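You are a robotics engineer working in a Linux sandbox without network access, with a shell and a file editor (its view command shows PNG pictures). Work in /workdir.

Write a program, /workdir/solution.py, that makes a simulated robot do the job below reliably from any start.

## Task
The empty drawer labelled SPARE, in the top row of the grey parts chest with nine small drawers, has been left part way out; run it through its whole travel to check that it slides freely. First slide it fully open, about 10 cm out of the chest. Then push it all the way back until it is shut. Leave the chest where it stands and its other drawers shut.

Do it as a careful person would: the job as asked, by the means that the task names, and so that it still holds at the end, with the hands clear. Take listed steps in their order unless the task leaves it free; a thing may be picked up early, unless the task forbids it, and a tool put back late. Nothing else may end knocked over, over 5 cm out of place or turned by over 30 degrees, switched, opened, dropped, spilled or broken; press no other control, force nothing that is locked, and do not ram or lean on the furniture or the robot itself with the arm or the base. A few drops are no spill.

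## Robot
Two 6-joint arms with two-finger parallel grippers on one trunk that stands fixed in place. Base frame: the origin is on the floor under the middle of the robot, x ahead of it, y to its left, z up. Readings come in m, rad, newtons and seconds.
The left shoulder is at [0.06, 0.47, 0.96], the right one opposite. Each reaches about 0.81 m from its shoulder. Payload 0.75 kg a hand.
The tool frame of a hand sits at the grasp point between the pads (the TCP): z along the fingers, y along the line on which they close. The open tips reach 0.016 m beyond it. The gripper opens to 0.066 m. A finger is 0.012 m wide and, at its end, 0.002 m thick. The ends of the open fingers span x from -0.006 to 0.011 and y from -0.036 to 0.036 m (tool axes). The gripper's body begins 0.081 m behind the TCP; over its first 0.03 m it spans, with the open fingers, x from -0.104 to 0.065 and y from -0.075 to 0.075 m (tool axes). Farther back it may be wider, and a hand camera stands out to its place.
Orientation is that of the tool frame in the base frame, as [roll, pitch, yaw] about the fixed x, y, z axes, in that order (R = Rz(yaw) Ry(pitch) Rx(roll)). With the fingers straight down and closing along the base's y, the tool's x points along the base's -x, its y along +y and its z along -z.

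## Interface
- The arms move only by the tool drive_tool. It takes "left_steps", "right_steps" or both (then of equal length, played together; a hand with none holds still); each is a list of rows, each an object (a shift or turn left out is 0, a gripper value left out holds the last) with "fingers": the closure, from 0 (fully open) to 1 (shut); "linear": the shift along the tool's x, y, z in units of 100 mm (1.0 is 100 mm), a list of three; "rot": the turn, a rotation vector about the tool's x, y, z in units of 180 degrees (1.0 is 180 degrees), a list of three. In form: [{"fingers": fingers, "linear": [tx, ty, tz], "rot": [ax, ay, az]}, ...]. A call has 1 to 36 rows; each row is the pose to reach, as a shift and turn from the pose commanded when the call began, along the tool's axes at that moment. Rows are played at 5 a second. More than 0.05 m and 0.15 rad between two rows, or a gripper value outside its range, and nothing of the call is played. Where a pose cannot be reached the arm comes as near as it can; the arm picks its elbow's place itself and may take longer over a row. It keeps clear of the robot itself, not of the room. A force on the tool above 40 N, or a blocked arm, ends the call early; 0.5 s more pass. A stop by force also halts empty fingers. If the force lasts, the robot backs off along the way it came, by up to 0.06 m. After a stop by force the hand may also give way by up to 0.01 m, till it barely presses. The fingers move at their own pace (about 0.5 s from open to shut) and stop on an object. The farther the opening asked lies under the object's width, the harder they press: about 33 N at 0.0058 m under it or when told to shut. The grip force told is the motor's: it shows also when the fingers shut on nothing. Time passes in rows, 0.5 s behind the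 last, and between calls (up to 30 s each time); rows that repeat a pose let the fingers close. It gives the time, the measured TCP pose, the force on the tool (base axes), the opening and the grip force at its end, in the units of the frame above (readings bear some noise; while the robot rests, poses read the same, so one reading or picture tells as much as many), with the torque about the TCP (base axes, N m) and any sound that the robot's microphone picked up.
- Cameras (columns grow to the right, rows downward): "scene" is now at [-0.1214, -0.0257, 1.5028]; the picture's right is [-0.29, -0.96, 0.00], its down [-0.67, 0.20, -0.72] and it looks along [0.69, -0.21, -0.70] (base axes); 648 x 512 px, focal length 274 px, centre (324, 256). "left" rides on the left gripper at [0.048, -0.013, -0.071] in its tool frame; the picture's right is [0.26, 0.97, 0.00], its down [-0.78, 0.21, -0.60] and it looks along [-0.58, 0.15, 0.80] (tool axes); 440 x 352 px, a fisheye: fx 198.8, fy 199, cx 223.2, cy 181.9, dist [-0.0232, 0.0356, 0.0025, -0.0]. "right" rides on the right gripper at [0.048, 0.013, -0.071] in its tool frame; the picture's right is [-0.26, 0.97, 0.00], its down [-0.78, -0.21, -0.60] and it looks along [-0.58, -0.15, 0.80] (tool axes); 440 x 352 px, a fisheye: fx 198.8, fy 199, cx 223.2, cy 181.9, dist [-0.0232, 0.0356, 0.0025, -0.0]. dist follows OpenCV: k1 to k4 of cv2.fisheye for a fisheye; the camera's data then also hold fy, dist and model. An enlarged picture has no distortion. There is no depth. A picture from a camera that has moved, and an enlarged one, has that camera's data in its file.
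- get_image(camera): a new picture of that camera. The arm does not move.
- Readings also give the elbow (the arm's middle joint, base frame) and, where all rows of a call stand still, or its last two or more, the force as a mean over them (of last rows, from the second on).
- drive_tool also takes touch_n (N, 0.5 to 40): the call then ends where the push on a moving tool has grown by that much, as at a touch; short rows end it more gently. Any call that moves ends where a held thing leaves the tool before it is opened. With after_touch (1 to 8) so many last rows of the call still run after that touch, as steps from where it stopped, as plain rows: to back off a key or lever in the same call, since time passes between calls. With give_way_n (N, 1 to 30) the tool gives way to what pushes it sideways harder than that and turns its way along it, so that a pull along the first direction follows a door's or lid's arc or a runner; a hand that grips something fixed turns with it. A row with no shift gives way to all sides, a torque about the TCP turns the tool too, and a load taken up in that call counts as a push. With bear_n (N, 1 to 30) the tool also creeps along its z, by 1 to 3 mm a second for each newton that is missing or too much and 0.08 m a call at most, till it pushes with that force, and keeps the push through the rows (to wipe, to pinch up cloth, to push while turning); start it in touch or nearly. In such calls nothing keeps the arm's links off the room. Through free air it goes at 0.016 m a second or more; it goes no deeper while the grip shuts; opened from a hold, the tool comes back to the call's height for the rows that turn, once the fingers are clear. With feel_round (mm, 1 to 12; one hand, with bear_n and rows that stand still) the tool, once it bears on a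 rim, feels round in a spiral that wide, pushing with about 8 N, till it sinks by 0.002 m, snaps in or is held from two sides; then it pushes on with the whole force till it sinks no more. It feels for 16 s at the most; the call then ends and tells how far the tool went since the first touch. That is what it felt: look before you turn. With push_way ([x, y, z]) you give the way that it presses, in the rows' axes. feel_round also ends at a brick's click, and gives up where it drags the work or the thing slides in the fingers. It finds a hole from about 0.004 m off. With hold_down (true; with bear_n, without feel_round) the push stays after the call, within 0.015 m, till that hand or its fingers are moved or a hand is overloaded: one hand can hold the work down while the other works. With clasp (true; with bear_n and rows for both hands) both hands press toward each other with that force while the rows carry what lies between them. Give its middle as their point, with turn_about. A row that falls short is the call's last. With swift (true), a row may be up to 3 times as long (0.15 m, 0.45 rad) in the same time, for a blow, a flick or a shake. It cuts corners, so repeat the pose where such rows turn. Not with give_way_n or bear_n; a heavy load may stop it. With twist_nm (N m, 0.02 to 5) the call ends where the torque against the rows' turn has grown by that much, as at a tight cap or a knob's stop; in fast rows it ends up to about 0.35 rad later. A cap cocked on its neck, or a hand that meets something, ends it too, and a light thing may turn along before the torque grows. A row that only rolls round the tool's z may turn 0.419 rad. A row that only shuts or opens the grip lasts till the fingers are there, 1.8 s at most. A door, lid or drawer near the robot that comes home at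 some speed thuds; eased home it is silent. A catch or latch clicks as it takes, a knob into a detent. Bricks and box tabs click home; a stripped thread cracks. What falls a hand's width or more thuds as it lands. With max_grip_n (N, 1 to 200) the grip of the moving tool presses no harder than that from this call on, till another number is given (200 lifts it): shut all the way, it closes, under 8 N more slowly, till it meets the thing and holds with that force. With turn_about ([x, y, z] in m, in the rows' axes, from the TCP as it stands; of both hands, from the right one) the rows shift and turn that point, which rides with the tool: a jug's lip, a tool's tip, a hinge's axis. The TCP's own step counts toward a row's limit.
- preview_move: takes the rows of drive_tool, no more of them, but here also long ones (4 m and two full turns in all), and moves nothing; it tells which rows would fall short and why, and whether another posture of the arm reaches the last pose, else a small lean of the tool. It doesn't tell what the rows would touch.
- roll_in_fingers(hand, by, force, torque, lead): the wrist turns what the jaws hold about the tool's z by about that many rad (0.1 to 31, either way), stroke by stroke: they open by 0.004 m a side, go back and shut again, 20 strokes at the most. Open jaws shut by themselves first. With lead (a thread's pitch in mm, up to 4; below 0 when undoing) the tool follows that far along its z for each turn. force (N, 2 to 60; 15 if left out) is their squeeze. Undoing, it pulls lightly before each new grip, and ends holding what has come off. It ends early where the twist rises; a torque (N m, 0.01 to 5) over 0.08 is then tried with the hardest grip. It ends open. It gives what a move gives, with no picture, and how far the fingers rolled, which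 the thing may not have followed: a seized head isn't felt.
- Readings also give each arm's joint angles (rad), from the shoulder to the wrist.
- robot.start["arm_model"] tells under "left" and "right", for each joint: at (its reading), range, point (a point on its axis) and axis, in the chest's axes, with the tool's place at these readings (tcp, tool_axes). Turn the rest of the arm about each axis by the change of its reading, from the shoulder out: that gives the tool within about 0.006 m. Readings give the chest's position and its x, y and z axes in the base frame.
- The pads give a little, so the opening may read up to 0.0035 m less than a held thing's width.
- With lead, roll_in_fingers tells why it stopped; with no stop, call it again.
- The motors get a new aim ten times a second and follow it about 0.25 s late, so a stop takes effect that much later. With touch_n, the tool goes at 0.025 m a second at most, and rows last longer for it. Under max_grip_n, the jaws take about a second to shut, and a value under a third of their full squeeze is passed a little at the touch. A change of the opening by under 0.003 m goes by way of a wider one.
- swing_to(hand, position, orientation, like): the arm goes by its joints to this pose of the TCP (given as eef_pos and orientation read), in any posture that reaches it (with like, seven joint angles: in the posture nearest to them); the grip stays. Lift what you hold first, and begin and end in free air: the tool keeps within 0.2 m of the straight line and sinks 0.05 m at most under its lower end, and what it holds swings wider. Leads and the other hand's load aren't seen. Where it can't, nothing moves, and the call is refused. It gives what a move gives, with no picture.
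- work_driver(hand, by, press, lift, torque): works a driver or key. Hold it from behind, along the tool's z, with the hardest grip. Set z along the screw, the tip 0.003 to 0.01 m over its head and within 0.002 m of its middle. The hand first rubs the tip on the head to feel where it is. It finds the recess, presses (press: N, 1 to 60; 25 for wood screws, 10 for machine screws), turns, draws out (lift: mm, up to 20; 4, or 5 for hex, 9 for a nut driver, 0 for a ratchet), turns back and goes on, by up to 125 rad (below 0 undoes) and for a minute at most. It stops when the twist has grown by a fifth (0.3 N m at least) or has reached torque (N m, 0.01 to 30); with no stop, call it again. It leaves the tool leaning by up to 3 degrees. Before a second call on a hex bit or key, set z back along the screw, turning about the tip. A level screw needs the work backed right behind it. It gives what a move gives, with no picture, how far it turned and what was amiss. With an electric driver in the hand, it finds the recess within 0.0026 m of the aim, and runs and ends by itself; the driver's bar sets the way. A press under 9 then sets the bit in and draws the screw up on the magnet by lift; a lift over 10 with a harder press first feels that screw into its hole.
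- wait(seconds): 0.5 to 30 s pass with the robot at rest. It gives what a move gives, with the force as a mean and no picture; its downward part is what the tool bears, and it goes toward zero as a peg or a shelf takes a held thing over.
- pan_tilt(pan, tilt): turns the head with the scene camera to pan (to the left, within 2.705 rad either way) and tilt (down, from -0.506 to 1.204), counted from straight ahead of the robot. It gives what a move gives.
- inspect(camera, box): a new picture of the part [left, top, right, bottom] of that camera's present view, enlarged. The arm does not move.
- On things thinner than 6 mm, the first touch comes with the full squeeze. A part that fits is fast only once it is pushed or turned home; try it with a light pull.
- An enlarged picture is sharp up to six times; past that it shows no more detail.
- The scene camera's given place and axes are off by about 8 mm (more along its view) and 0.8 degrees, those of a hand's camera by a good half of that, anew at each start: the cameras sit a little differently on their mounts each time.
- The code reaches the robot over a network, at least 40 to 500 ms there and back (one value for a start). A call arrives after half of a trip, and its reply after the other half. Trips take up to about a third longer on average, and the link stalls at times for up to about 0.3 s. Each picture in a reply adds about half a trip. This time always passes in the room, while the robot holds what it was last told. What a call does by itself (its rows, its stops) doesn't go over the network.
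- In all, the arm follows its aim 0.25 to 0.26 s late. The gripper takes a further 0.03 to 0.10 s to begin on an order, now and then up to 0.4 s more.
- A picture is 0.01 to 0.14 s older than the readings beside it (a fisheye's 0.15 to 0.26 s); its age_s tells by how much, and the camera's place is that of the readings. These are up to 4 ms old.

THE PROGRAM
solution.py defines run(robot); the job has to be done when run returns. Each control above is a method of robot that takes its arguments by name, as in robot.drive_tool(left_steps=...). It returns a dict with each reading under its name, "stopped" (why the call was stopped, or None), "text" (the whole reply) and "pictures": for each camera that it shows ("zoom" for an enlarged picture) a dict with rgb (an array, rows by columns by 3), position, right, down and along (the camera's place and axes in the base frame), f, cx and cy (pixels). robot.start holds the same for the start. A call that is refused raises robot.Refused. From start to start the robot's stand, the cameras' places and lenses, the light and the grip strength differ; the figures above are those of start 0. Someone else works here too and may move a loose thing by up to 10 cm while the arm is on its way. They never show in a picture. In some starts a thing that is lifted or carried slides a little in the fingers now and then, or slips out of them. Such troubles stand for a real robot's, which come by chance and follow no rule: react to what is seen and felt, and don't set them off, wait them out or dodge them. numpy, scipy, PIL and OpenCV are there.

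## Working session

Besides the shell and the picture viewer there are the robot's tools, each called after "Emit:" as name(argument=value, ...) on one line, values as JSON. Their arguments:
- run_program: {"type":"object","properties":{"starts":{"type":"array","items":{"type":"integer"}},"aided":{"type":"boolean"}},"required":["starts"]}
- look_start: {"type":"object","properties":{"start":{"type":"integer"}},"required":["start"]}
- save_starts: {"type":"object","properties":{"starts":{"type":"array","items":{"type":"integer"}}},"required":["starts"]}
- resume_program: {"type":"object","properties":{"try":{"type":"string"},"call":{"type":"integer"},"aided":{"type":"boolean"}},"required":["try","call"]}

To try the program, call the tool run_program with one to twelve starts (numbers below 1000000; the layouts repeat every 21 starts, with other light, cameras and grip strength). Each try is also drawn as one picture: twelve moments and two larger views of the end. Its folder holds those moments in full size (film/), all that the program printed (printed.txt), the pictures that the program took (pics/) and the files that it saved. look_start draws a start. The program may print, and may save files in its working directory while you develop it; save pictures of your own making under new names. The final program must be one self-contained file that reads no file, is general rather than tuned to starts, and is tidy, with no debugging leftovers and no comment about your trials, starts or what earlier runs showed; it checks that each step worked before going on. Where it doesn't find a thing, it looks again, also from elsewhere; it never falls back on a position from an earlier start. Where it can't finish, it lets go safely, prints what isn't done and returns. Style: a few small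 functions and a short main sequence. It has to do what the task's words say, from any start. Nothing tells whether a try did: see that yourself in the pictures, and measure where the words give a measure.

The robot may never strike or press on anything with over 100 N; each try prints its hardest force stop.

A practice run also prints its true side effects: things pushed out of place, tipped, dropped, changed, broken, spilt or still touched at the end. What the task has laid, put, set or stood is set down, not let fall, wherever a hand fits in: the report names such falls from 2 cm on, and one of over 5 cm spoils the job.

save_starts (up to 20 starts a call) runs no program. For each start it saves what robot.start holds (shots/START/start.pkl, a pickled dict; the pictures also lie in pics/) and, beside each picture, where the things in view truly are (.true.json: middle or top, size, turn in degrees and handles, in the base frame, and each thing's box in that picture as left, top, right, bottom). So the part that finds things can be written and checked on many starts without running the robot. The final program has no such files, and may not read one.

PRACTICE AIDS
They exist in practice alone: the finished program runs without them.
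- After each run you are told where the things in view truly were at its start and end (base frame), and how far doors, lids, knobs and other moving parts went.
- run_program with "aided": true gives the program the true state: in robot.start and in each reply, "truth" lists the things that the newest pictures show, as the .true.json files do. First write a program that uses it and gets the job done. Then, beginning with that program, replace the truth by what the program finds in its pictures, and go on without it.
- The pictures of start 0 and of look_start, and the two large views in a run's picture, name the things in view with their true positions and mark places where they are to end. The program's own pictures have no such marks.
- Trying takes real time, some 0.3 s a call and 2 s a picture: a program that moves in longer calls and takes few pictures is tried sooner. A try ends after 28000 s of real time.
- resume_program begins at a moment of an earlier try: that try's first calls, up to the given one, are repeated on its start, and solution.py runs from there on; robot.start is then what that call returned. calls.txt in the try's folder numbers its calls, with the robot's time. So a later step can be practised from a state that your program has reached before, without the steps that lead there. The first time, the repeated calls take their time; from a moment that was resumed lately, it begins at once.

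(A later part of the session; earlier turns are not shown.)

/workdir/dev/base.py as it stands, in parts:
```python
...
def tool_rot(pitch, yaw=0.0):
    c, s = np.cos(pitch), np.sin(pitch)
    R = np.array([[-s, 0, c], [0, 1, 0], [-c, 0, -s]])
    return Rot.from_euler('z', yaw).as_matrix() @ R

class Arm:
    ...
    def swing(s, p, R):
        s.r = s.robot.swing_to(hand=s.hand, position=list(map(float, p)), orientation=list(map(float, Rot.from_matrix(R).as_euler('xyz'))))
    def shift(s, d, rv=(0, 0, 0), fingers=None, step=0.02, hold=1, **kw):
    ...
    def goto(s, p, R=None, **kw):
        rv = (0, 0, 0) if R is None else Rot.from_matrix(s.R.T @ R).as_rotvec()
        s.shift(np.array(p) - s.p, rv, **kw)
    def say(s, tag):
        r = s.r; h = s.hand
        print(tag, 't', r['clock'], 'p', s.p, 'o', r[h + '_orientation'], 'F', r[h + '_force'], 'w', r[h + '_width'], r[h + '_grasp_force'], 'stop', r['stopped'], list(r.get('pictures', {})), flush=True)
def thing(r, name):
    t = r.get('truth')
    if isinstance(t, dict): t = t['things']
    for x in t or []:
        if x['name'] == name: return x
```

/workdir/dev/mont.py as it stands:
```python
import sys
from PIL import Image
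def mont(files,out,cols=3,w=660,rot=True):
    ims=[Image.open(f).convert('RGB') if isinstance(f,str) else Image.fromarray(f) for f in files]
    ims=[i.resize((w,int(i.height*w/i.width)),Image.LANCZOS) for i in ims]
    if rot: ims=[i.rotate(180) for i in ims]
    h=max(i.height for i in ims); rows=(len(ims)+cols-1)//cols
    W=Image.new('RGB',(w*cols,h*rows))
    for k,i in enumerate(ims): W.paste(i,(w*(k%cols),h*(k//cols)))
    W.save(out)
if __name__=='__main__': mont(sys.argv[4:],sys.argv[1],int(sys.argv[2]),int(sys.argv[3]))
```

View /workdir/dev/a.png

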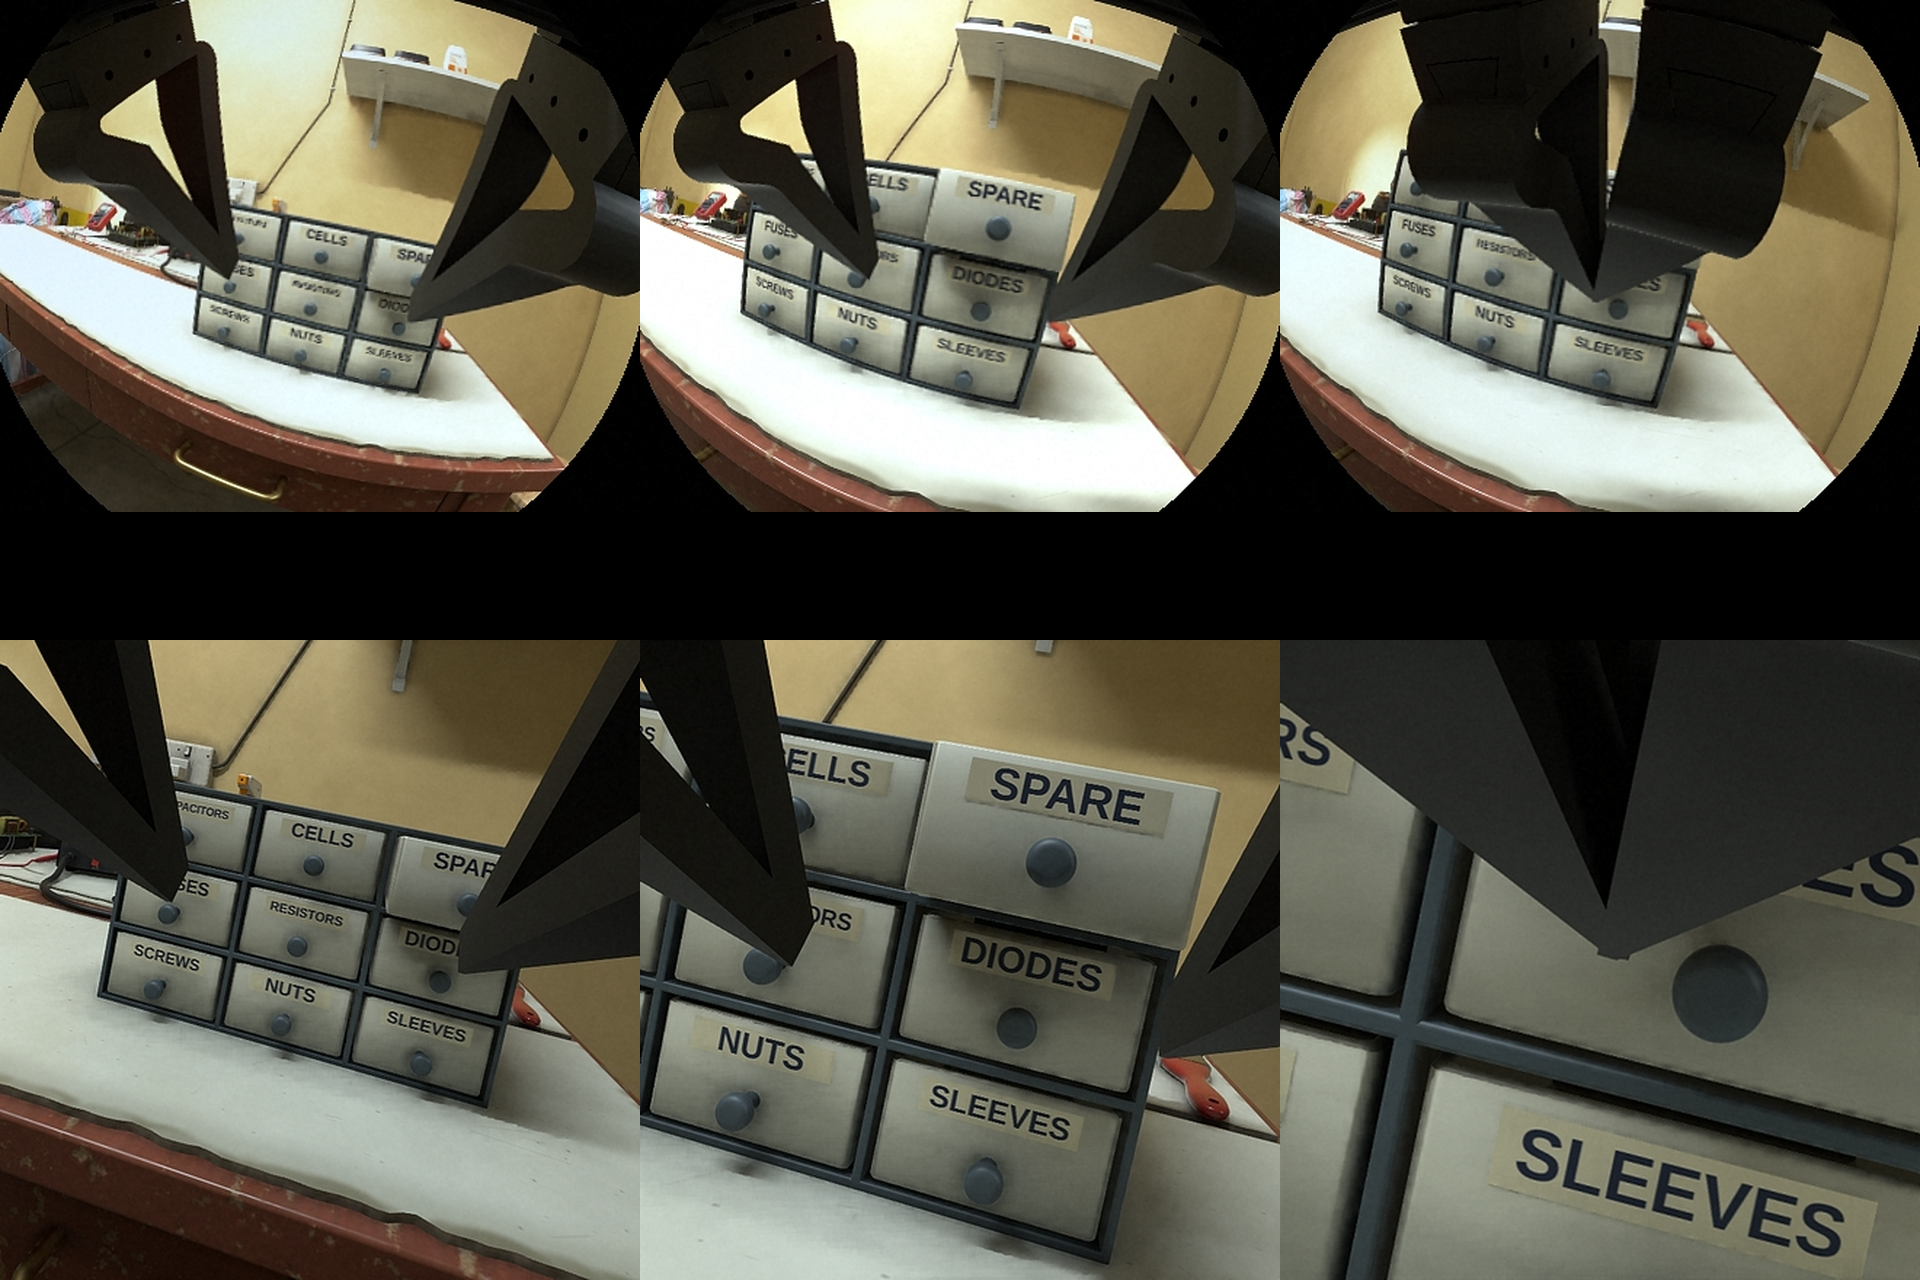

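```bash
cd /workdir; cat > dev/e2.py <<'E'
def run(robot):
    log = []
    knob = np.array(thing(robot.start, 'spare drawer')['handles'][0])
    Rt = Arm(robot, 'right'); L = Arm(robot, 'left')
    def pic(tag, cam='left', box=None):
        r = robot.get_image(camera=cam) if box is None else robot.inspect(camera=cam, box=box)
        a = L if cam == 'left' else Rt
        log.append((tag, list(r['pictures'].values())[0], a.p, a.R, a.r[cam + '_width'])); return r
    Rt.swing([0.30, -0.35, 1.10], tool_rot(np.pi / 2))
    L.swing([0.42, 0.40, 1.0], tool_rot(np.radians(75))); L.say('table')
    for f in (0, 0.3, 0.6, 0.8):
        L.shift([0, 0, 0], fingers=f); L.say('f')
        pic('fing%.1f' % f, box=[120, 70, 330, 280])
    pic('fe')
    L.shift([0, 0, 0], fingers=0)
    R = tool_rot(np.radians(35))
    L.swing(knob + [-0.16, 0.06, 0.03], R); L.say('view')
    for b in ([60, 20, 380, 300], [0, 0, 440, 352], [100, 60, 300, 260]):
        pic('viewz', box=b)
    Rt.swing(knob + [0.0, -0.12, 0.0], tool_rot(np.radians(35), np.pi / 2)); Rt.say('side')
    pic('side', 'right'); pic('sidez', 'right', [170, 120, 290, 240])
    L.goto(knob + [-0.04, 0, 0], R); L.goto(knob + [-0.035, 0, 0], R); L.say('near')
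    pic('near', box=[130, 60, 320, 250]); pic('sidez', 'right', [170, 120, 290, 240])
    pickle.dump(log, open('log.pkl', 'wb'))
E
cat dev/base.py dev/e2.py > solution.py
```

```text
(no output)
```

Emit:
run_program(starts=[0], aided=true)

```text
start 0: the program ran to its end; ended at 18 s after 23 calls; force stops 0; side effects: none; picture: runs/004_start0/film.png
truly, at the start (base frame, m): spare drawer middle [0.54, -0.005, 0.913], slid to 0.035 (shut 0.0, open 0.105); diodes drawer middle [0.575, -0.005, 0.857], slid to 0.0 (shut 0.0, open 0.105); cells drawer middle [0.575, 0.09, 0.913], slid to 0.0 (shut 0.0, open 0.105); capacitors drawer middle [0.575, 0.185, 0.913], slid to 0.0 (shut 0.0, open 0.105); sleeves drawer middle [0.575, -0.005, 0.801], slid to -0.0 (shut 0.0, open 0.105); resistors drawer middle [0.575, 0.09, 0.857], slid to 0.0 (shut 0.0, open 0.105); parts chest middle [0.58, 0.09, 0.866], turned -90.0 degrees; fuses drawer middle [0.575, 0.185, 0.857], slid to 0.0 (shut 0.0, open 0.105); nuts drawer middle [0.575, 0.09, 0.801], slid to 0.0 (shut 0.0, open 0.105); screws drawer middle [0.575, 0.185, 0.801], slid to 0.0 (shut 0.0, open 0.105)
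truly, at the end (base frame, m): spare drawer middle [0.54, -0.005, 0.913], slid to 0.035 (shut 0.0, open 0.105); diodes drawer middle [0.575, -0.005, 0.857], slid to 0.0 (shut 0.0, open 0.105); cells drawer middle [0.575, 0.09, 0.913], slid to 0.0 (shut 0.0, open 0.105); resistors drawer middle [0.575, 0.09, 0.857], slid to 0.0 (shut 0.0, open 0.105); sleeves drawer middle [0.575, -0.005, 0.801], slid to -0.0 (shut 0.0, open 0.105); parts chest middle [0.58, 0.09, 0.866], turned -90.0 degrees; nuts drawer middle [0.575, 0.09, 0.801], slid to 0.0 (shut 0.0, open 0.105); capacitors drawer middle [0.575, 0.185, 0.913], slid to 0.0 (shut 0.0, open 0.105); fuses drawer middle [0.575, 0.185, 0.857], slid to 0.0 (shut 0.0, open 0.105); screws drawer middle [0.575, 0.185, 0.801], slid to 0.0 (shut 0.0, open 0.105); right bench drawer middle [0.581, 0.125, 0.666], slid to 0.0 (shut 0.0, open 0.3); paint brush middle [0.78, -0.145, 0.787], turned -2.0 degrees; mobile phone middle [0.79, 0.025, 0.784], turned -165.0 degrees
truly, parts that move: spare drawer slides from 0 (shut) to 105 (open) mm: 35 at the start, 35 to 35 on the way, 35 at the end; diodes drawer slides from 0 (shut) to 105 (open) mm: 0 at the start, 0 to 0 on the way, 0 at the end; cells drawer slides from 0 (shut) to 105 (open) mm: 0 at the start, 0 to 0 on the way, 0 at the end; capacitors drawer slides from 0 (shut) to 105 (open) mm: 0 at the start, 0 to 0 on the way, 0 at the end; sleeves drawer slides from 0 (shut) to 105 (open) mm: -0 at the start, -0 to -0 on the way, -0 at the end; resistors drawer slides from 0 (shut) to 105 (open) mm: 0 at the start, 0 to 0 on the way, 0 at the end; fuses drawer slides from 0 (shut) to 105 (open) mm: 0 at the start, 0 to 0 on the way, 0 at the end; nuts drawer slides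 from 0 (shut) to 105 (open) mm: 0 at the start, 0 to 0 on the way, 0 at the end
table t 3.2 p [0.4207 0.3983 0.9896] o [3.135, 0.225, 3.141] F [14.9, -3.9, 2.4] w 0.0661 0.0 stop None []
f t 4.2 p [0.4203 0.3988 0.9894] o [3.133, 0.227, 3.141] F [13.3, -5.1, 3.1] w 0.0661 0.0 stop None []
f t 5.5 p [0.4204 0.399  0.9898] o [3.134, 0.229, 3.141] F [13.6, -4.0, 2.6] w 0.046 0.1 stop None []
f t 6.8 p [0.4207 0.3992 0.9893] o [3.136, 0.232, 3.141] F [14.6, -3.8, 2.2] w 0.0258 0.0 stop None []
f t 8.1 p [0.4202 0.3997 0.9894] o [3.136, 0.23, 3.141] F [5.7, -1.2, -3.1] w 0.0129 0.1 stop None []
view t 11.8 p [0.2975 0.0596 0.9367] o [3.105, 0.95, 3.114] F [-1.3, 14.2, 0.8] w 0.0661 0.0 stop None []
side t 14.7 p [ 0.4524 -0.1266  0.9074] o [3.107, 0.946, -1.59] F [-14.1, -6.7, 2.9] w 0.0661 0.1 stop None []
near t 18.1 p [ 0.4224 -0.006   0.9151] o [-3.126, 0.958, -3.126] F [-6.7, 10.9, 3.2] w 0.0661 0.1 stop None []
```

```bash
cd /workdir; python3 - <<'E'
import pickle,sys
sys.path.insert(0,'dev')
from mont import mont
L=pickle.load(open('runs/004_start0/log.pkl','rb'))
for i,l in enumerate(L): print(i,l[0],l[1]['rgb'].shape,l[1]['f'],l[1]['cx'],l[1]['cy'])
mont([L[i][1]['rgb'] for i in (0,2,3,5,6,7,9,10,11)],'dev/a.png',3,560)
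E
```

```text
0 fing0.0 (440, 440, 3) 330.0 215.1 237.4
1 fing0.3 (440, 440, 3) 330.0 215.1 237.4
2 fing0.6 (440, 440, 3) 330.0 215.1 237.4
3 fing0.8 (440, 440, 3) 330.0 215.1 237.4
4 fe (352, 440, 3) 198.8 223.2 181.9
5 viewz (440, 440, 3) 125.1 268.1 268.1
6 viewz (440, 440, 3) 102.6 219.8 219.8
7 viewz (440, 440, 3) 334.8 281.2 277.8
8 side (352, 440, 3) 198.8 223.2 181.9
9 sidez (440, 440, 3) 676.6 193.2 227.4
10 near (440, 440, 3) 363.4 214.9 290.2
11 sidez (440, 440, 3) 676.6 193.2 227.4
```

View /workdir/dev/a.png

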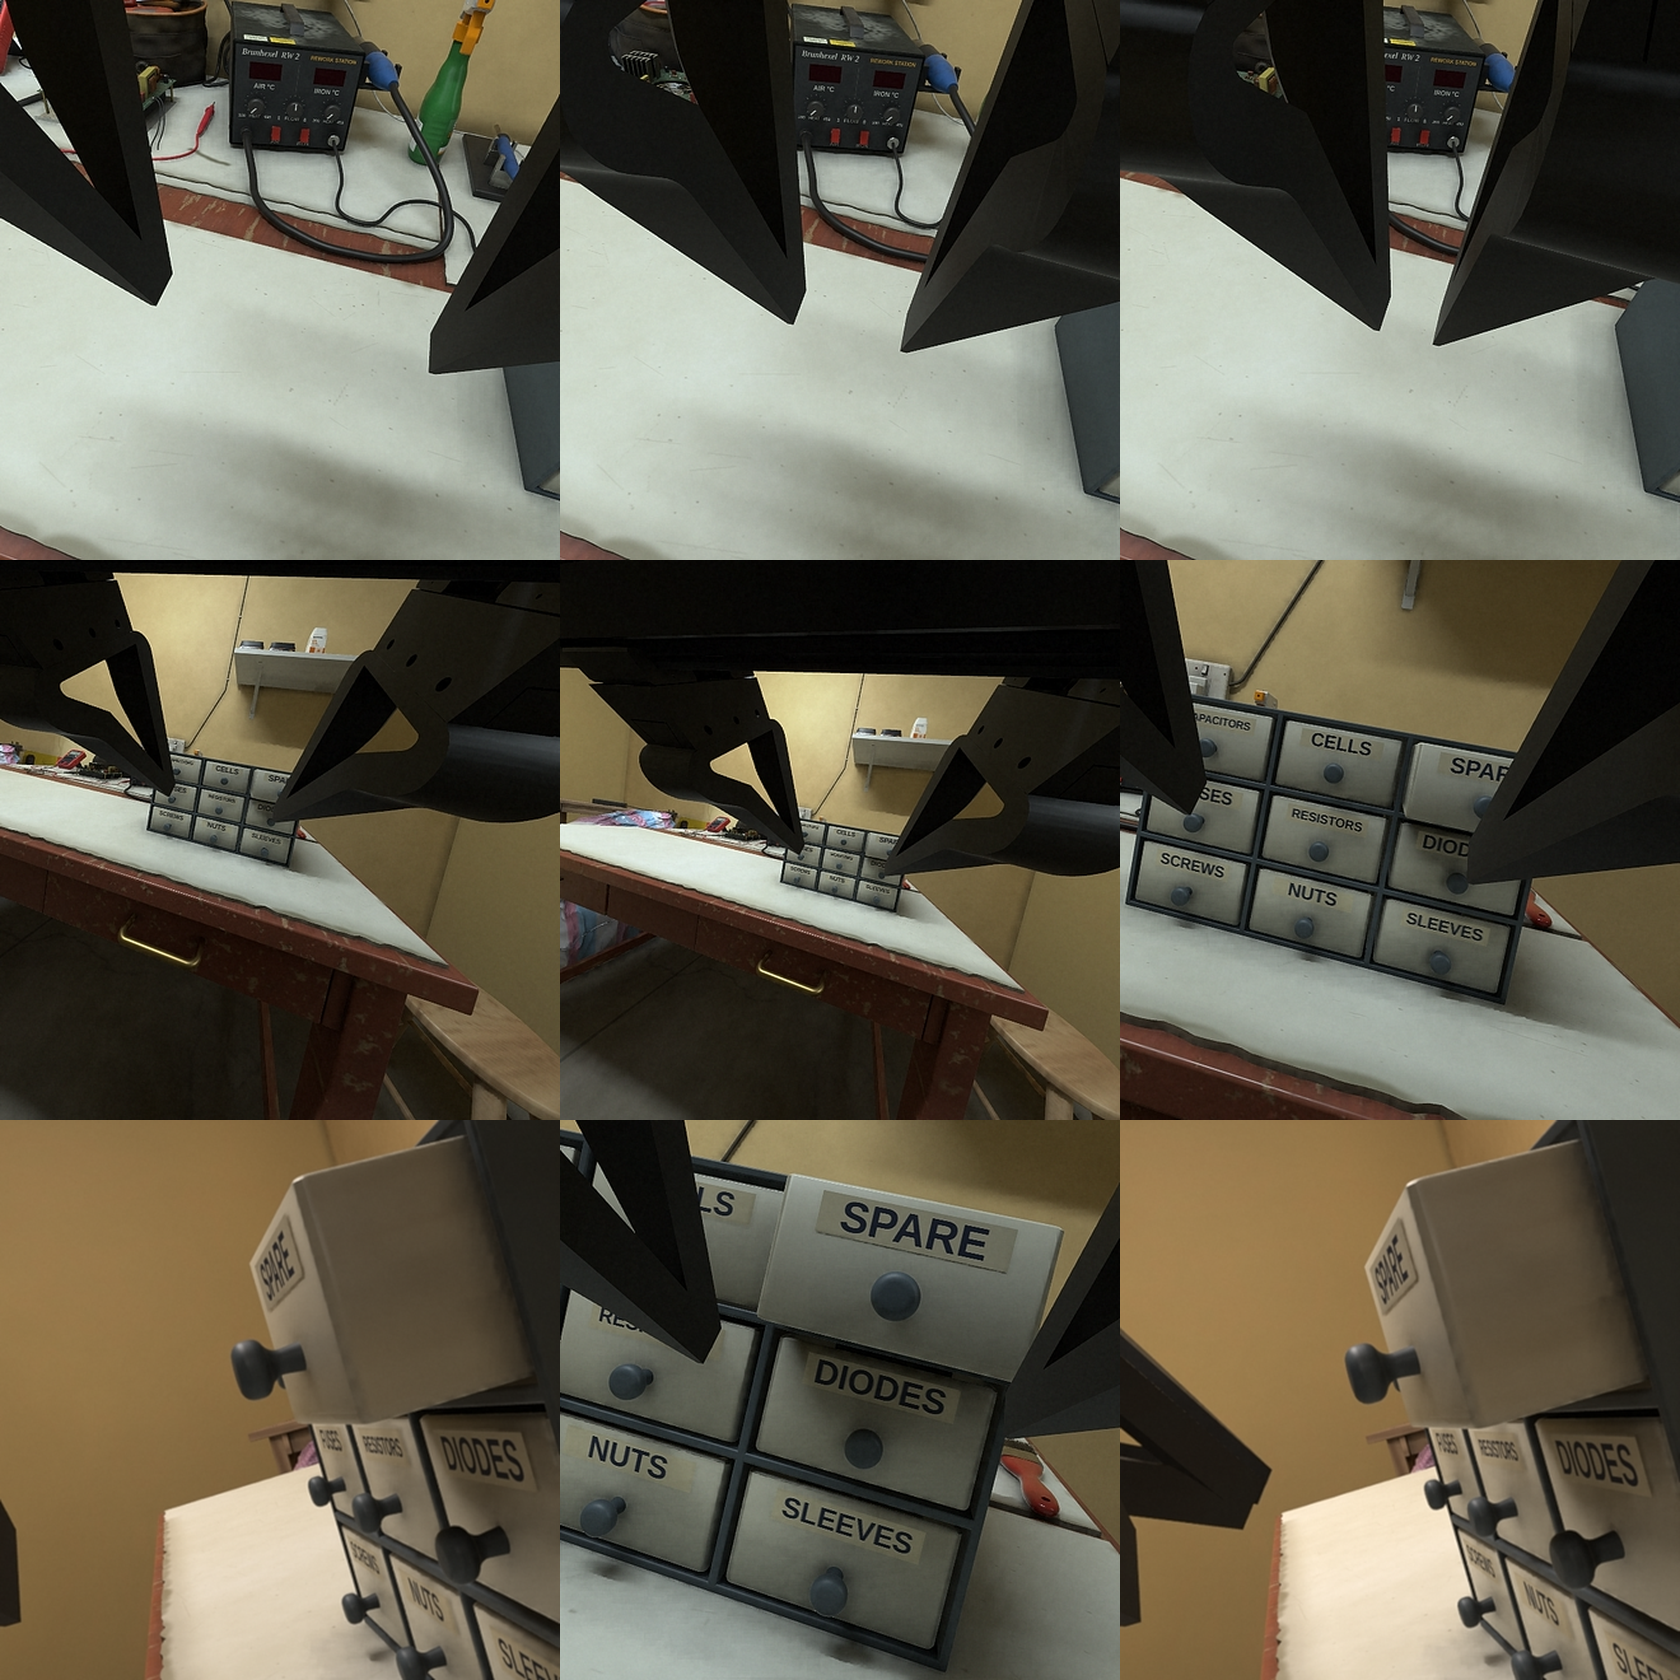

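```bash
cd /workdir; cat > dev/fing0.py <<'E'
import pickle,sys,cv2,numpy as np
np.set_printoptions(precision=4,suppress=True,linewidth=200)
L=pickle.load(open('runs/004_start0/log.pkl','rb'))
for i in range(4):
    tag,p,tp,R,w=L[i]
    g=cv2.resize(p['rgb'].mean(2).astype(np.float32),None,fx=4,fy=4,interpolation=cv2.INTER_CUBIC)
    m=(g<110).astype(np.uint8); m[4*235:]=0; 
    cs,_=cv2.findContours(m,cv2.RETR_EXTERNAL,cv2.CHAIN_APPROX_NONE)
    print(tag,w)
    for c in cs:
        if cv2.contourArea(c)<20000: continue
        a=(cv2.approxPolyDP(c,3,True)[:,0]+.5)/4-.5
        print('  ',[tuple(np.round(x,1).tolist()) for x in a if x[1]>100])
    Rc=np.array([p['right'],p['down'],p['along']])
    for s in(-1,1):
        for x in (0.006,-0.006):
            P=Rc@(tp+R@np.array([x,s*w/2,0.016])-p['position']); print('   nominal',s,x,P[:2]/P[2]*p['f']+[p['cx'],p['cy']])
E
python3 dev/fing0.py
```

```text
fing0.0 0.0661
   [(304.1, 223.9), (305.6, 234.4), (380.4, 234.4), (324.6, 201.9), (317.4, 199.1)]
   [(-0.4, 234.4), (70.4, 234.4), (81.1, 215.6), (88.6, 217.9), (89.6, 234.4), (182.9, 234.4), (84.6, 209.1), (101.1, 177.6), (102.6, 147.1), (96.9, 145.4), (44.9, 150.4), (42.6, 137.6), (43.1, 134.4), (43.9, 138.4), (45.1, 137.4), (44.6, 130.9), (43.1, 127.1), (43.6, 124.4), (41.9, 116.9), (40.6, 115.6), (41.1, 113.1), (39.9, 111.6), (39.1, 102.1), (36.9, 100.6), (35.9, 100.4)]
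   nominal -1 0.006 [104.0865 151.8614]
   nominal -1 -0.006 [101.5924 189.029 ]
   nominal 1 0.006 [322.1823 204.2869]
   nominal 1 -0.006 [306.0529 234.6567]
fing0.3 0.046
   [(275.6, 217.4), (277.4, 234.4), (358.4, 234.4), (291.6, 192.9), (286.9, 192.1)]
   [(-0.4, 234.4), (187.1, 234.4), (120.6, 216.9), (134.1, 186.1), (137.9, 156.4), (136.6, 154.9), (130.9, 154.1), (48.1, 167.1), (38.6, 108.6)]
   nominal -1 0.006 [140.4448 159.9041]
   nominal -1 -0.006 [135.4733 195.9533]
   nominal 1 0.006 [292.144  196.4864]
   nominal 1 -0.006 [277.696  227.8006]
fing0.6 0.0258
   [(255.9, 184.9), (246.1, 211.4), (247.6, 234.4), (333.9, 234.4), (260.9, 185.4)]
   [(-0.4, 234.4), (189.9, 234.4), (155.1, 225.1), (166.6, 193.1), (172.1, 164.4), (169.4, 162.6), (164.9, 162.6), (46.4, 190.6), (50.6, 184.1), (50.9, 179.6), (42.6, 129.6), (43.6, 129.6), (43.9, 133.9), (45.1, 135.1), (44.4, 121.4), (42.4, 117.9), (42.9, 115.4)]
   nominal -1 0.006 [175.3961 169.0014]
   nominal -1 -0.006 [168.1269 203.8395]
   nominal 1 0.006 [260.2994 189.4487]
   nominal 1 -0.006 [247.7406 221.6467]
fing0.8 0.0129
   [(235.6, 179.6), (226.6, 206.9), (227.6, 234.4), (316.1, 234.4), (241.1, 180.9)]
   [(-0.4, 234.4), (186.9, 234.4), (177.9, 232.1), (176.6, 230.6), (187.1, 198.1), (193.6, 168.9), (188.1, 167.6), (71.6, 203.6), (61.9, 202.1), (42.6, 196.4), (50.6, 184.4), (42.6, 133.9), (43.4, 131.9), (43.9, 135.4), (45.1, 135.4), (43.6, 122.4), (44.6, 120.4), (42.6, 118.1), (40.9, 112.1)]
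   nominal -1 0.006 [198.4503 174.8462]
   nominal -1 -0.006 [189.6918 208.9563]
   nominal 1 0.006 [240.8685 185.0504]
   nominal 1 -0.006 [229.4709 217.8412]
```

```bash
cd /workdir; cat > dev/v0.py <<'E'
import pickle, cv2, numpy as np
from scipy.optimize import least_squares
from scipy.spatial.transform import Rotation as Rot
from scipy.ndimage import map_coordinates
np.set_printoptions(precision=4, suppress=True, linewidth=200)

class View:
    def __init__(s, pic):
        s.pic = pic
        s.grey = cv2.GaussianBlur(pic['rgb'].mean(2).astype(np.float32), (0, 0), 0.7)
        s.axes = np.array([pic['right'], pic['down'], pic['along']], float)
        s.pos = np.array(pic['position'], float)
    def pixels(s, P):
        c = (P - s.pos) @ s.axes.T
        xy = c[..., :2] / np.maximum(c[..., 2:], 1e-3)
        if s.pic.get('model') == 'fisheye':
            r = np.linalg.norm(xy, axis=-1, keepdims=True) + 1e-9; th = np.arctan(r); k = s.pic['dist']
            xy = xy / r * th * (1 + k[0]*th**2 + k[1]*th**4 + k[2]*th**6 + k[3]*th**8)
        return xy * s.pic['f'] + [s.pic['cx'], s.pic['cy']] - OFF
    def sample(s, uv):
        return map_coordinates(s.grey, [uv[..., 1], uv[..., 0]], order=1, cval=np.nan)
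OFF = 0.5
def seg(a, b, dark, n):
    a, b = np.array(a, float), np.array(b, float)
    P = a + (b - a) * ((np.arange(n) + .5) / n)[:, None]
    t = (b - a) / np.linalg.norm(b - a)
    return np.stack([P, P + 1e-3 * t, P + 1e-3 * np.array(dark, float)], 1)
def normals(view, E):
    uv = view.pixels(E); t = uv[:, 1] - uv[:, 0]
    n = np.stack([-t[:, 1], t[:, 0]], 1); n /= np.linalg.norm(n, axis=1, keepdims=True) + 1e-12
    n *= np.sign(np.sum(n * (uv[:, 2] - uv[:, 0]), 1, keepdims=True))
    return uv[:, 0], n
def find_edges(view, E, reach, thr=0.12):
    uv, n = normals(view, E)
    s = np.arange(-reach - 1.5, reach + 1.51, 0.5)
    prof = view.sample(uv[:, None] + s[:, None] * n[:, None])
    drop = np.nan_to_num(prof[:, :-4] - prof[:, 4:]); level = np.nan_to_num(prof[:, :-4]) + 20; s = s[2:-2]
    k = np.argmax((drop / level)[:, 1:-1] * (1 - 0.4 * (s[1:-1] / reach) ** 2), 1) + 1
    i = np.arange(len(k))
    for _ in range(2): k = np.clip(k + np.argmax(np.stack([drop[i, k-1], drop[i, k], drop[i, k+1]], 1), 1) - 1, 1, len(s) - 2)
    a, b, c = drop[i, k - 1], drop[i, k], drop[i, k + 1]
    off = s[k] + 0.25 * (a - c) / np.minimum(a - 2 * b + c, -1e-6)
    ok = (b / level[i, k] > thr) & (b >= a) & (b >= c)
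    return uv + off[:, None] * n, n, ok
def fit(views_models, x, sigma, reaches):
    x0 = np.array(x, float); x = x0.copy(); sigma = np.array(sigma, float)
    for reach in reaches:
        obs = [find_edges(v, m(x), reach) for v, m in views_models]
        sc = max(0.5, reach / 5)
        def res(z):
            y = x0 + z * sigma
            r = np.concatenate([np.sum((v.pixels(m(y)[:, 0]) - q) * n, 1)[ok] for (v, m), (q, n, ok) in zip(views_models, obs)])
            return np.concatenate([np.sign(r) * sc * np.sqrt(np.log1p((r / sc) ** 2)), z])
        r = least_squares(res, (x - x0) / sigma, method='lm', diff_step=None); x = x0 + r.x * sigma
    return x, r.fun[:-len(x)]
def draw(view, E, reach=2, k=2):
    im = cv2.resize(view.pic['rgb'], None, fx=k, fy=k, interpolation=cv2.INTER_CUBIC)
    q, n, ok = find_edges(view, E, reach); uv = view.pixels(E[:, 0])
    for u, o, qq in zip(uv, ok, q):
        good = o and np.linalg.norm(u - qq) < 1.2
        if np.all(np.abs(u) < 2000): cv2.circle(im, tuple(np.round(((u + .5) * k - .5) * 16).astype(int).tolist()), 20, (0, 255, 0) if good else (255, 0, 0), -1, cv2.LINE_AA, 4)
    return im
E
cat > dev/fing1.py <<'E'
import sys; sys.path.insert(0,'dev')
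from v0 import *
from mont import mont
L=pickle.load(open('runs/004_start0/log.pkl','rb'))
def fingers(w,sh):
    hw,t,k1,k2,k3,dw=sh; E=[]; l=0.03
    for s in(-1,1):
        y=s*(w/2+dw)
        E+=[seg([-hw,y,.016],[-hw-k1*l,y,.016-l],[1,s*.0,0],25), seg([hw,y+s*t,.016],[hw+k2*l,y+s*(t+k3*l),.016-l],[0,-s,-.5],25), seg([hw,y,.016],[-hw,y,.016],[0,s,-.3],8)]
        E[-3][:,2]=E[-3][:,0]+1e-3*np.array([0,s,0])
    return np.concatenate(E)
VM=[]
for i in range(4):
    tag,p,tp,R,w=L[i]
    VM.append((View(p),lambda x,tp=tp,R=R,w=w:(fingers(w,x[6:])@Rot.from_rotvec(x[3:6]).as_matrix().T+x[:3])@R.T+tp))
x=np.r_[0.0025,0,0,0,0,0,0.005,0.002,0.15,0.15,0.35,0]
x,r=fit(VM,x,[.005]*3+[.005]*3+[.003,.002,.2,.2,.2,.0005],[14,12,8,5,3,2,2])
print(x,len(r),r.std())
mont([draw(v,m(x)) for v,m in VM],'dev/a.png',2,700)
E
python3 dev/fing1.py
```

```text
[ 0.0004 -0.0011  0.0036 -0.0071 -0.0001 -0.0023  0.0049  0.0021  0.1655  0.2059  0.4268  0.0003] 409 0.42155671214039475
```

View /workdir/dev/a.png

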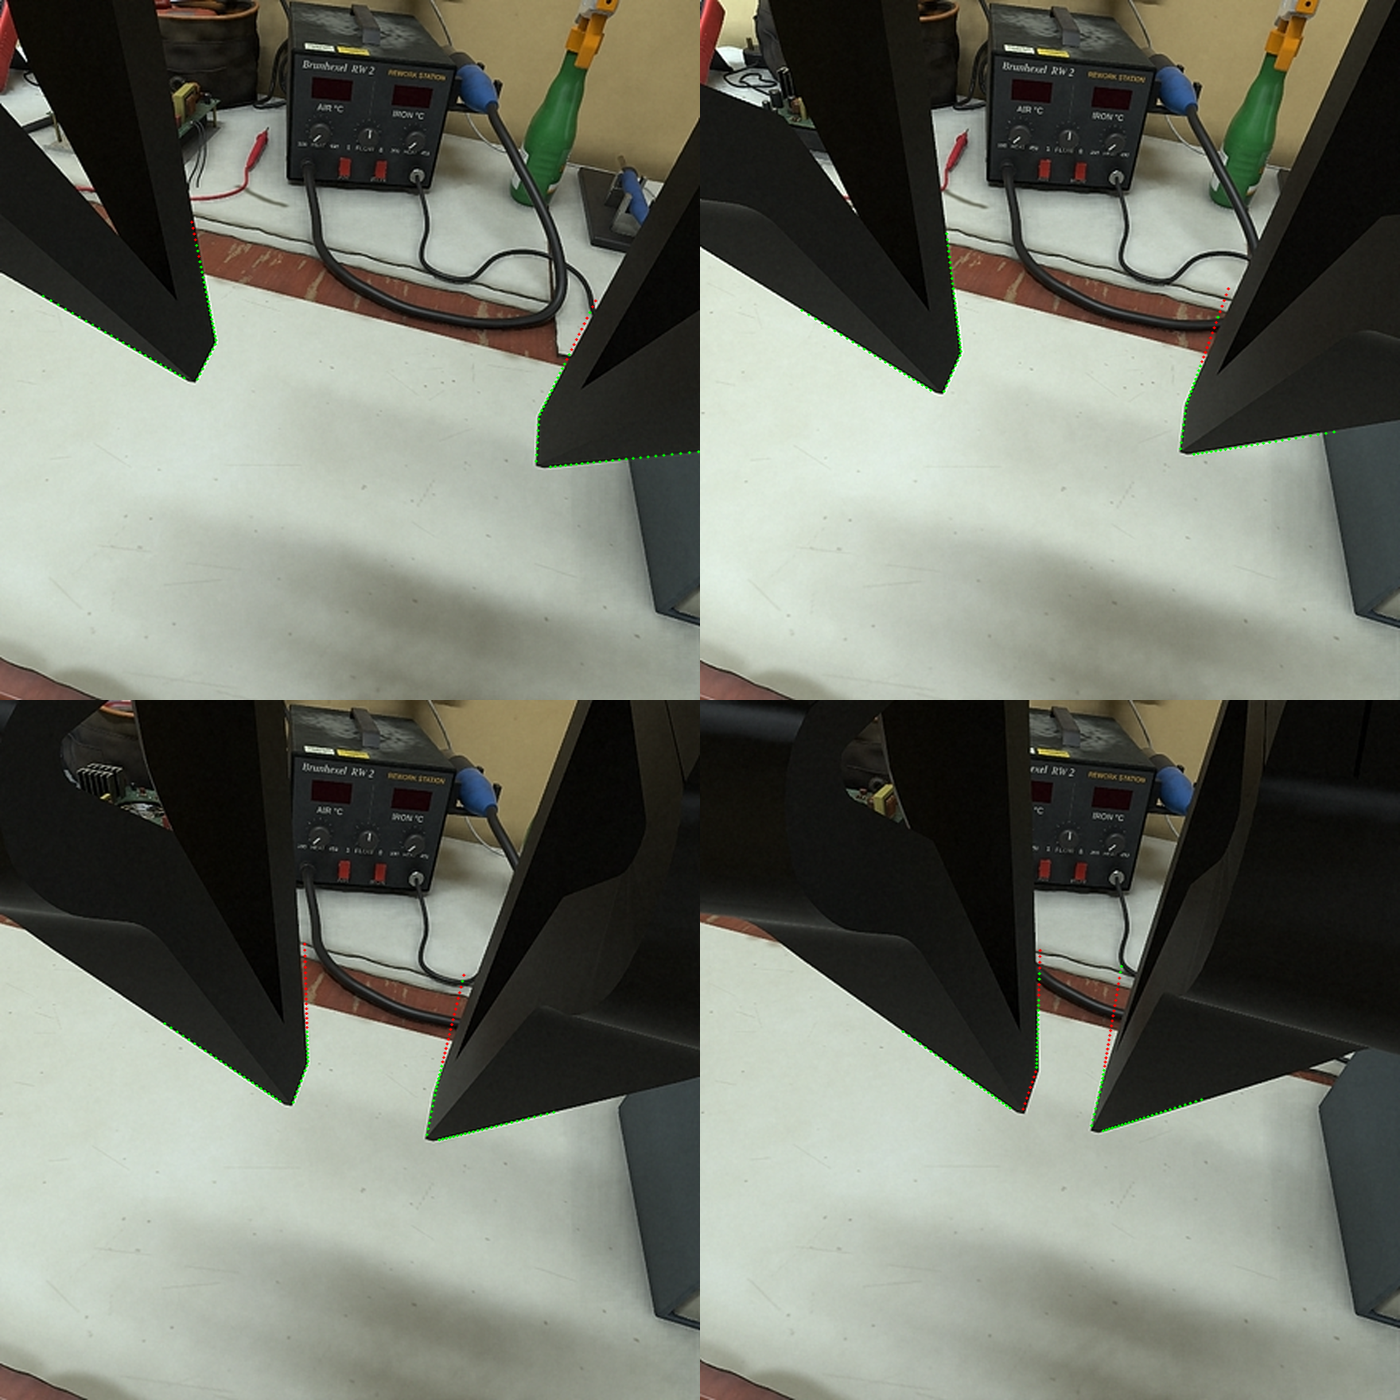

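```bash
cd /workdir; cat > dev/fing1.py <<'E'
import sys; sys.path.insert(0,'dev')
from v0 import *
from mont import mont
L=pickle.load(open('runs/004_start0/log.pkl','rb'))
def fingers(w,sh,l=0.035):
    hw,t,k1,k2,k3,dw,k4,dx=sh; E=[]
    for s in(-1,1):
        y=s*(w/2+dw)
        F=[seg([-hw,y,.016],[-hw-k1*l,y+s*k4*l,.016-l],[0,s,0],25), seg([hw,y+s*t,.016],[hw+k2*l,y+s*(t+k3*l),.016-l],[0,-s,-.5],25), seg([hw,y,.016],[-hw,y,.016],[0,s,-.3],8)]
        E+=[f+[s*dx,0,0] for f in F]
    return np.concatenate(E)
if __name__=='__main__':
  VM=[]
  for i in range(4):
    tag,p,tp,R,w=L[i]
    VM.append((View(p),lambda x,tp=tp,R=R,w=w:(fingers(w,x[6:])@Rot.from_rotvec(x[3:6]).as_matrix().T+x[:3])@R.T+tp))
  x=np.r_[0.0005,0,0.002,0,0,0,0.005,0.002,0.2,0.2,0.42,0,0.06,0]
  x,r=fit(VM,x,[.005]*3+[.005]*3+[.003,.002,.2,.2,.2,.0005,.1,.001],[14,12,8,5,3,2,2])
  print(x,len(r),r.std())
  mont([draw(v,m(x)) for v,m in VM],'dev/a.png',4,480)
E
python3 dev/fing1.py
```

```text
[ 0.0007 -0.001   0.0027 -0.0047  0.0002 -0.0066  0.0049  0.0026  0.3813  0.1864  0.471   0.      0.1089 -0.0001] 442 0.3491948198952228
```

View /workdir/dev/a.png

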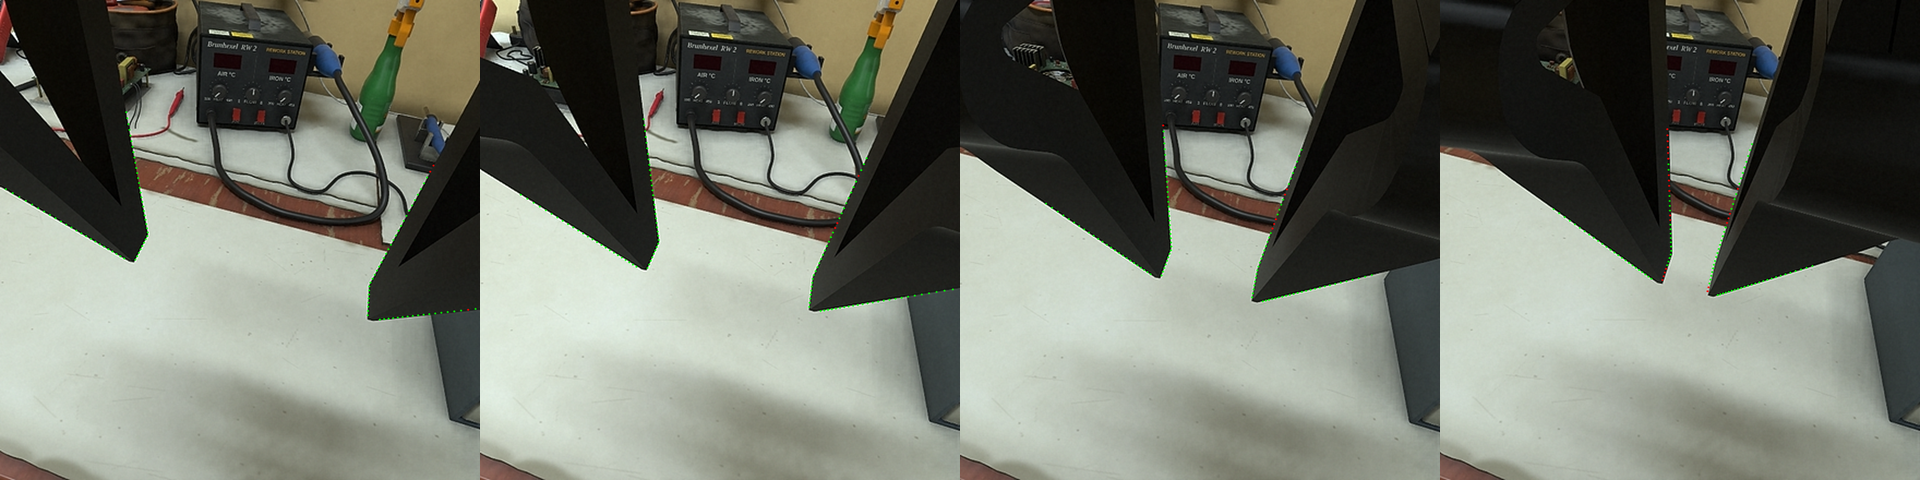

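```bash
cd /workdir; cat > dev/fing2.py <<'E'
import sys; sys.path.insert(0,'dev')
from v0 import *
from fing1 import fingers
from mont import mont
SH=[0.0049,0.0026,0.38,0.186,0.471,0,0.109,0]
def contrast(view,E,d=1.5):
    sh=E.shape[:-2]
    uv,n=normals(view,E.reshape(-1,3,3))
    a,b=view.sample(uv-d*n),view.sample(uv+d*n)
    return np.clip(np.nan_to_num((a-b)/(a+20)),-0.3,0.5).reshape(sh)
X=[];VM=[];ims=[]
for i in range(40):
    s=pickle.load(open(f'shots/{i}/start.pkl','rb'))
    for h in('left','right'):
        v=View(s['pictures'][h]); R=Rot.from_euler('xyz',s[h+'_orientation']).as_matrix(); tp=np.array(s[h+'_eef_pos'])
        F=fingers(.0661,SH)
        g=np.stack(np.meshgrid(np.arange(-8,9,1.),np.arange(-8,9,1.),np.arange(-20,21,2.5)),-1).reshape(-1,3)*1e-3@v.axes
        sc=contrast(v,(F[::2]@R.T+tp)[None]+g[:,None,None],2).mean(1)
        d=R.T@g[np.argmax(sc)]
        m=lambda x,tp=tp,R=R,F=F:(F@Rot.from_rotvec(x[3:6]).as_matrix().T+x[:3])@R.T+tp
        x,r=fit([(v,m)],np.r_[d,0,0,0],[.005]*3+[.01]*3,[4,3,2,2])
        X.append(np.r_[x,v.axes@R@x[:3]]); print(i,h,(x[:3]*1e3).round(1),np.degrees(x[3:]).round(1),'cam',(X[-1][6:]*1e3).round(1),round(sc.max(),2),len(r),round(r.std(),2)) if i<14 else 0
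        ims.append(draw(v,m(x)))
X=np.array(X); print(X[::2].mean(0),X[1::2].mean(0),X.std(0),X.min(0),X.max(0),sep='\n')
mont(ims[:12],'dev/a.png',4,480)
E
python3 dev/fing2.py
```

```text
0 left [ 1.3 -1.3  2.6] [ 0.  -0.1 -0. ] cam [-1.  -2.9  1.1] 0.48 116 0.23
0 right [ 6.1 -1.4 -9.1] [-0.3 -0.1 -0.1] cam [ -2.9   1.  -10.6] 0.48 114 0.18
1 left [-0.2  3.7  4. ] [ 0.2  0.3 -0.3] cam [ 3.5 -1.5  3.9] 0.49 116 0.18
1 right [-1.9 -5.9  6.8] [-0.2  0.4  0.4] cam [-5.2 -1.3  7.5] 0.47 115 0.15
2 left [ 9.2  4.4 -8.5] [ 0.2 -0.   0.1] cam [  6.6  -1.2 -11.4] 0.48 116 0.17
2 right [ 4.3 -2.1 -6.8] [ 0.   0.  -0.1] cam [-3.2  1.1 -7.6] 0.5 116 0.16
3 left [ 4.8 -3.2 -1.3] [ 0.3 -0.  -0.3] cam [-1.9 -3.6 -4.3] 0.45 113 0.19
3 right [-4.2  0.   7.4] [-0.  -0.1 -0.4] cam [ 1.1 -1.2  8.4] 0.45 106 0.17
4 left [ 9.5 -2.2 -2.6] [0.3 0.1 0. ] cam [ 0.3 -6.2 -7.9] 0.5 116 0.16
4 right [4.8 1.6 2.2] [-0.2  0.4 -0. ] cam [ 0.3 -5.3 -1.3] 0.42 105 0.19
5 left [2.9 5.5 0.8] [ 0.5 -0.1 -0. ] cam [ 6.  -1.6 -0.2] 0.42 111 0.2
5 right [0.7 2.4 5.3] [ 0.1 -0.1 -0.3] cam [ 2.1 -4.2  3.5] 0.43 107 0.2
6 left [ 10.1  -0.1 -14.2] [ 0.3 -0.1 -0.1] cam [  2.5   0.6 -17.2] 0.46 116 0.19
6 right [ 2.9 -1.3 -0.5] [-0.4  0.2  0.3] cam [-2.  -1.7 -1.9] 0.48 116 0.15
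7 left [ 4.1  1.3 -6.4] [0.  0.3 0.2] cam [ 2.3  0.9 -7.3] 0.4 104 0.21
7 right [-3.2 -5.3  7.9] [ 0.1  0.1 -0.4] cam [-4.3 -1.1  9. ] 0.46 110 0.17
8 left [6.9 3.7 4.1] [-0.2 -0.   0.4] cam [ 5.3 -7.1 -0.2] 0.48 116 0.17
8 right [ 7.2  0.3 -6.5] [-0.1  0.1  0.1] cam [-1.6 -1.8 -9.4] 0.39 102 0.18
9 left [ 3.1 -3.3  1.1] [ 0.2 -0.5  0.3] cam [-2.4 -3.7 -1.4] 0.45 112 0.22
9 right [-1.7  2.3  3.8] [-0.2  0.3 -0.3] cam [ 2.6 -1.4  3.7] 0.47 115 0.17
10 left [ 2.3  1.2 -2.7] [ 0.  -0.3 -0.1] cam [ 1.7  0.1 -3.3] 0.47 116 0.19
10 right [ 2.8  0.1 -0.7] [ 0.1  0.2 -0.2] cam [-0.7 -1.8 -2.2] 0.42 114 0.22
11 left [10.8  1.2 -3. ] [ 0.2 -0.3 -0.1] cam [ 3.9 -6.3 -8.5] 0.4 112 0.18
11 right [ 3.1  3.  -0.8] [-0.1  0.3 -0.2] cam [ 2.1 -2.6 -2.9] 0.44 108 0.21
12 left [ 4.9 -2.6  4.2] [ 0.1  0.1 -0.1] cam [-1.3 -6.8  0.2] 0.27 72 0.19
12 right [ 5.1  1.5 -1.7] [-0.1 -0.1  0. ] cam [ 0.1 -3.3 -4.5] 0.39 95 0.2
13 left [ 8.4 -2.4 -4.8] [0.1 0.  0.5] cam [-0.2 -4.1 -9.1] 0.31 80 0.2
13 right [-1.1  4.4 -0.8] [-0.1  0.2 -0.2] cam [ 4.5  0.5 -0.7] 0.43 109 0.23
[ 0.0038  0.0008 -0.0012  0.0028 -0.001   0.0018  0.0018 -0.0021 -0.003 ]
[ 0.0025  0.0001  0.0005 -0.0016  0.0003 -0.001  -0.0006 -0.0023 -0.0011]
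[0.0043 0.0027 0.0049 0.004  0.0038 0.0045 0.0027 0.0027 0.006 ]
[-0.0103 -0.0072 -0.0142 -0.0107 -0.0101 -0.0088 -0.0054 -0.0078 -0.0172]
[0.0121 0.0063 0.0083 0.0091 0.0093 0.0118 0.0072 0.0049 0.0127]
```

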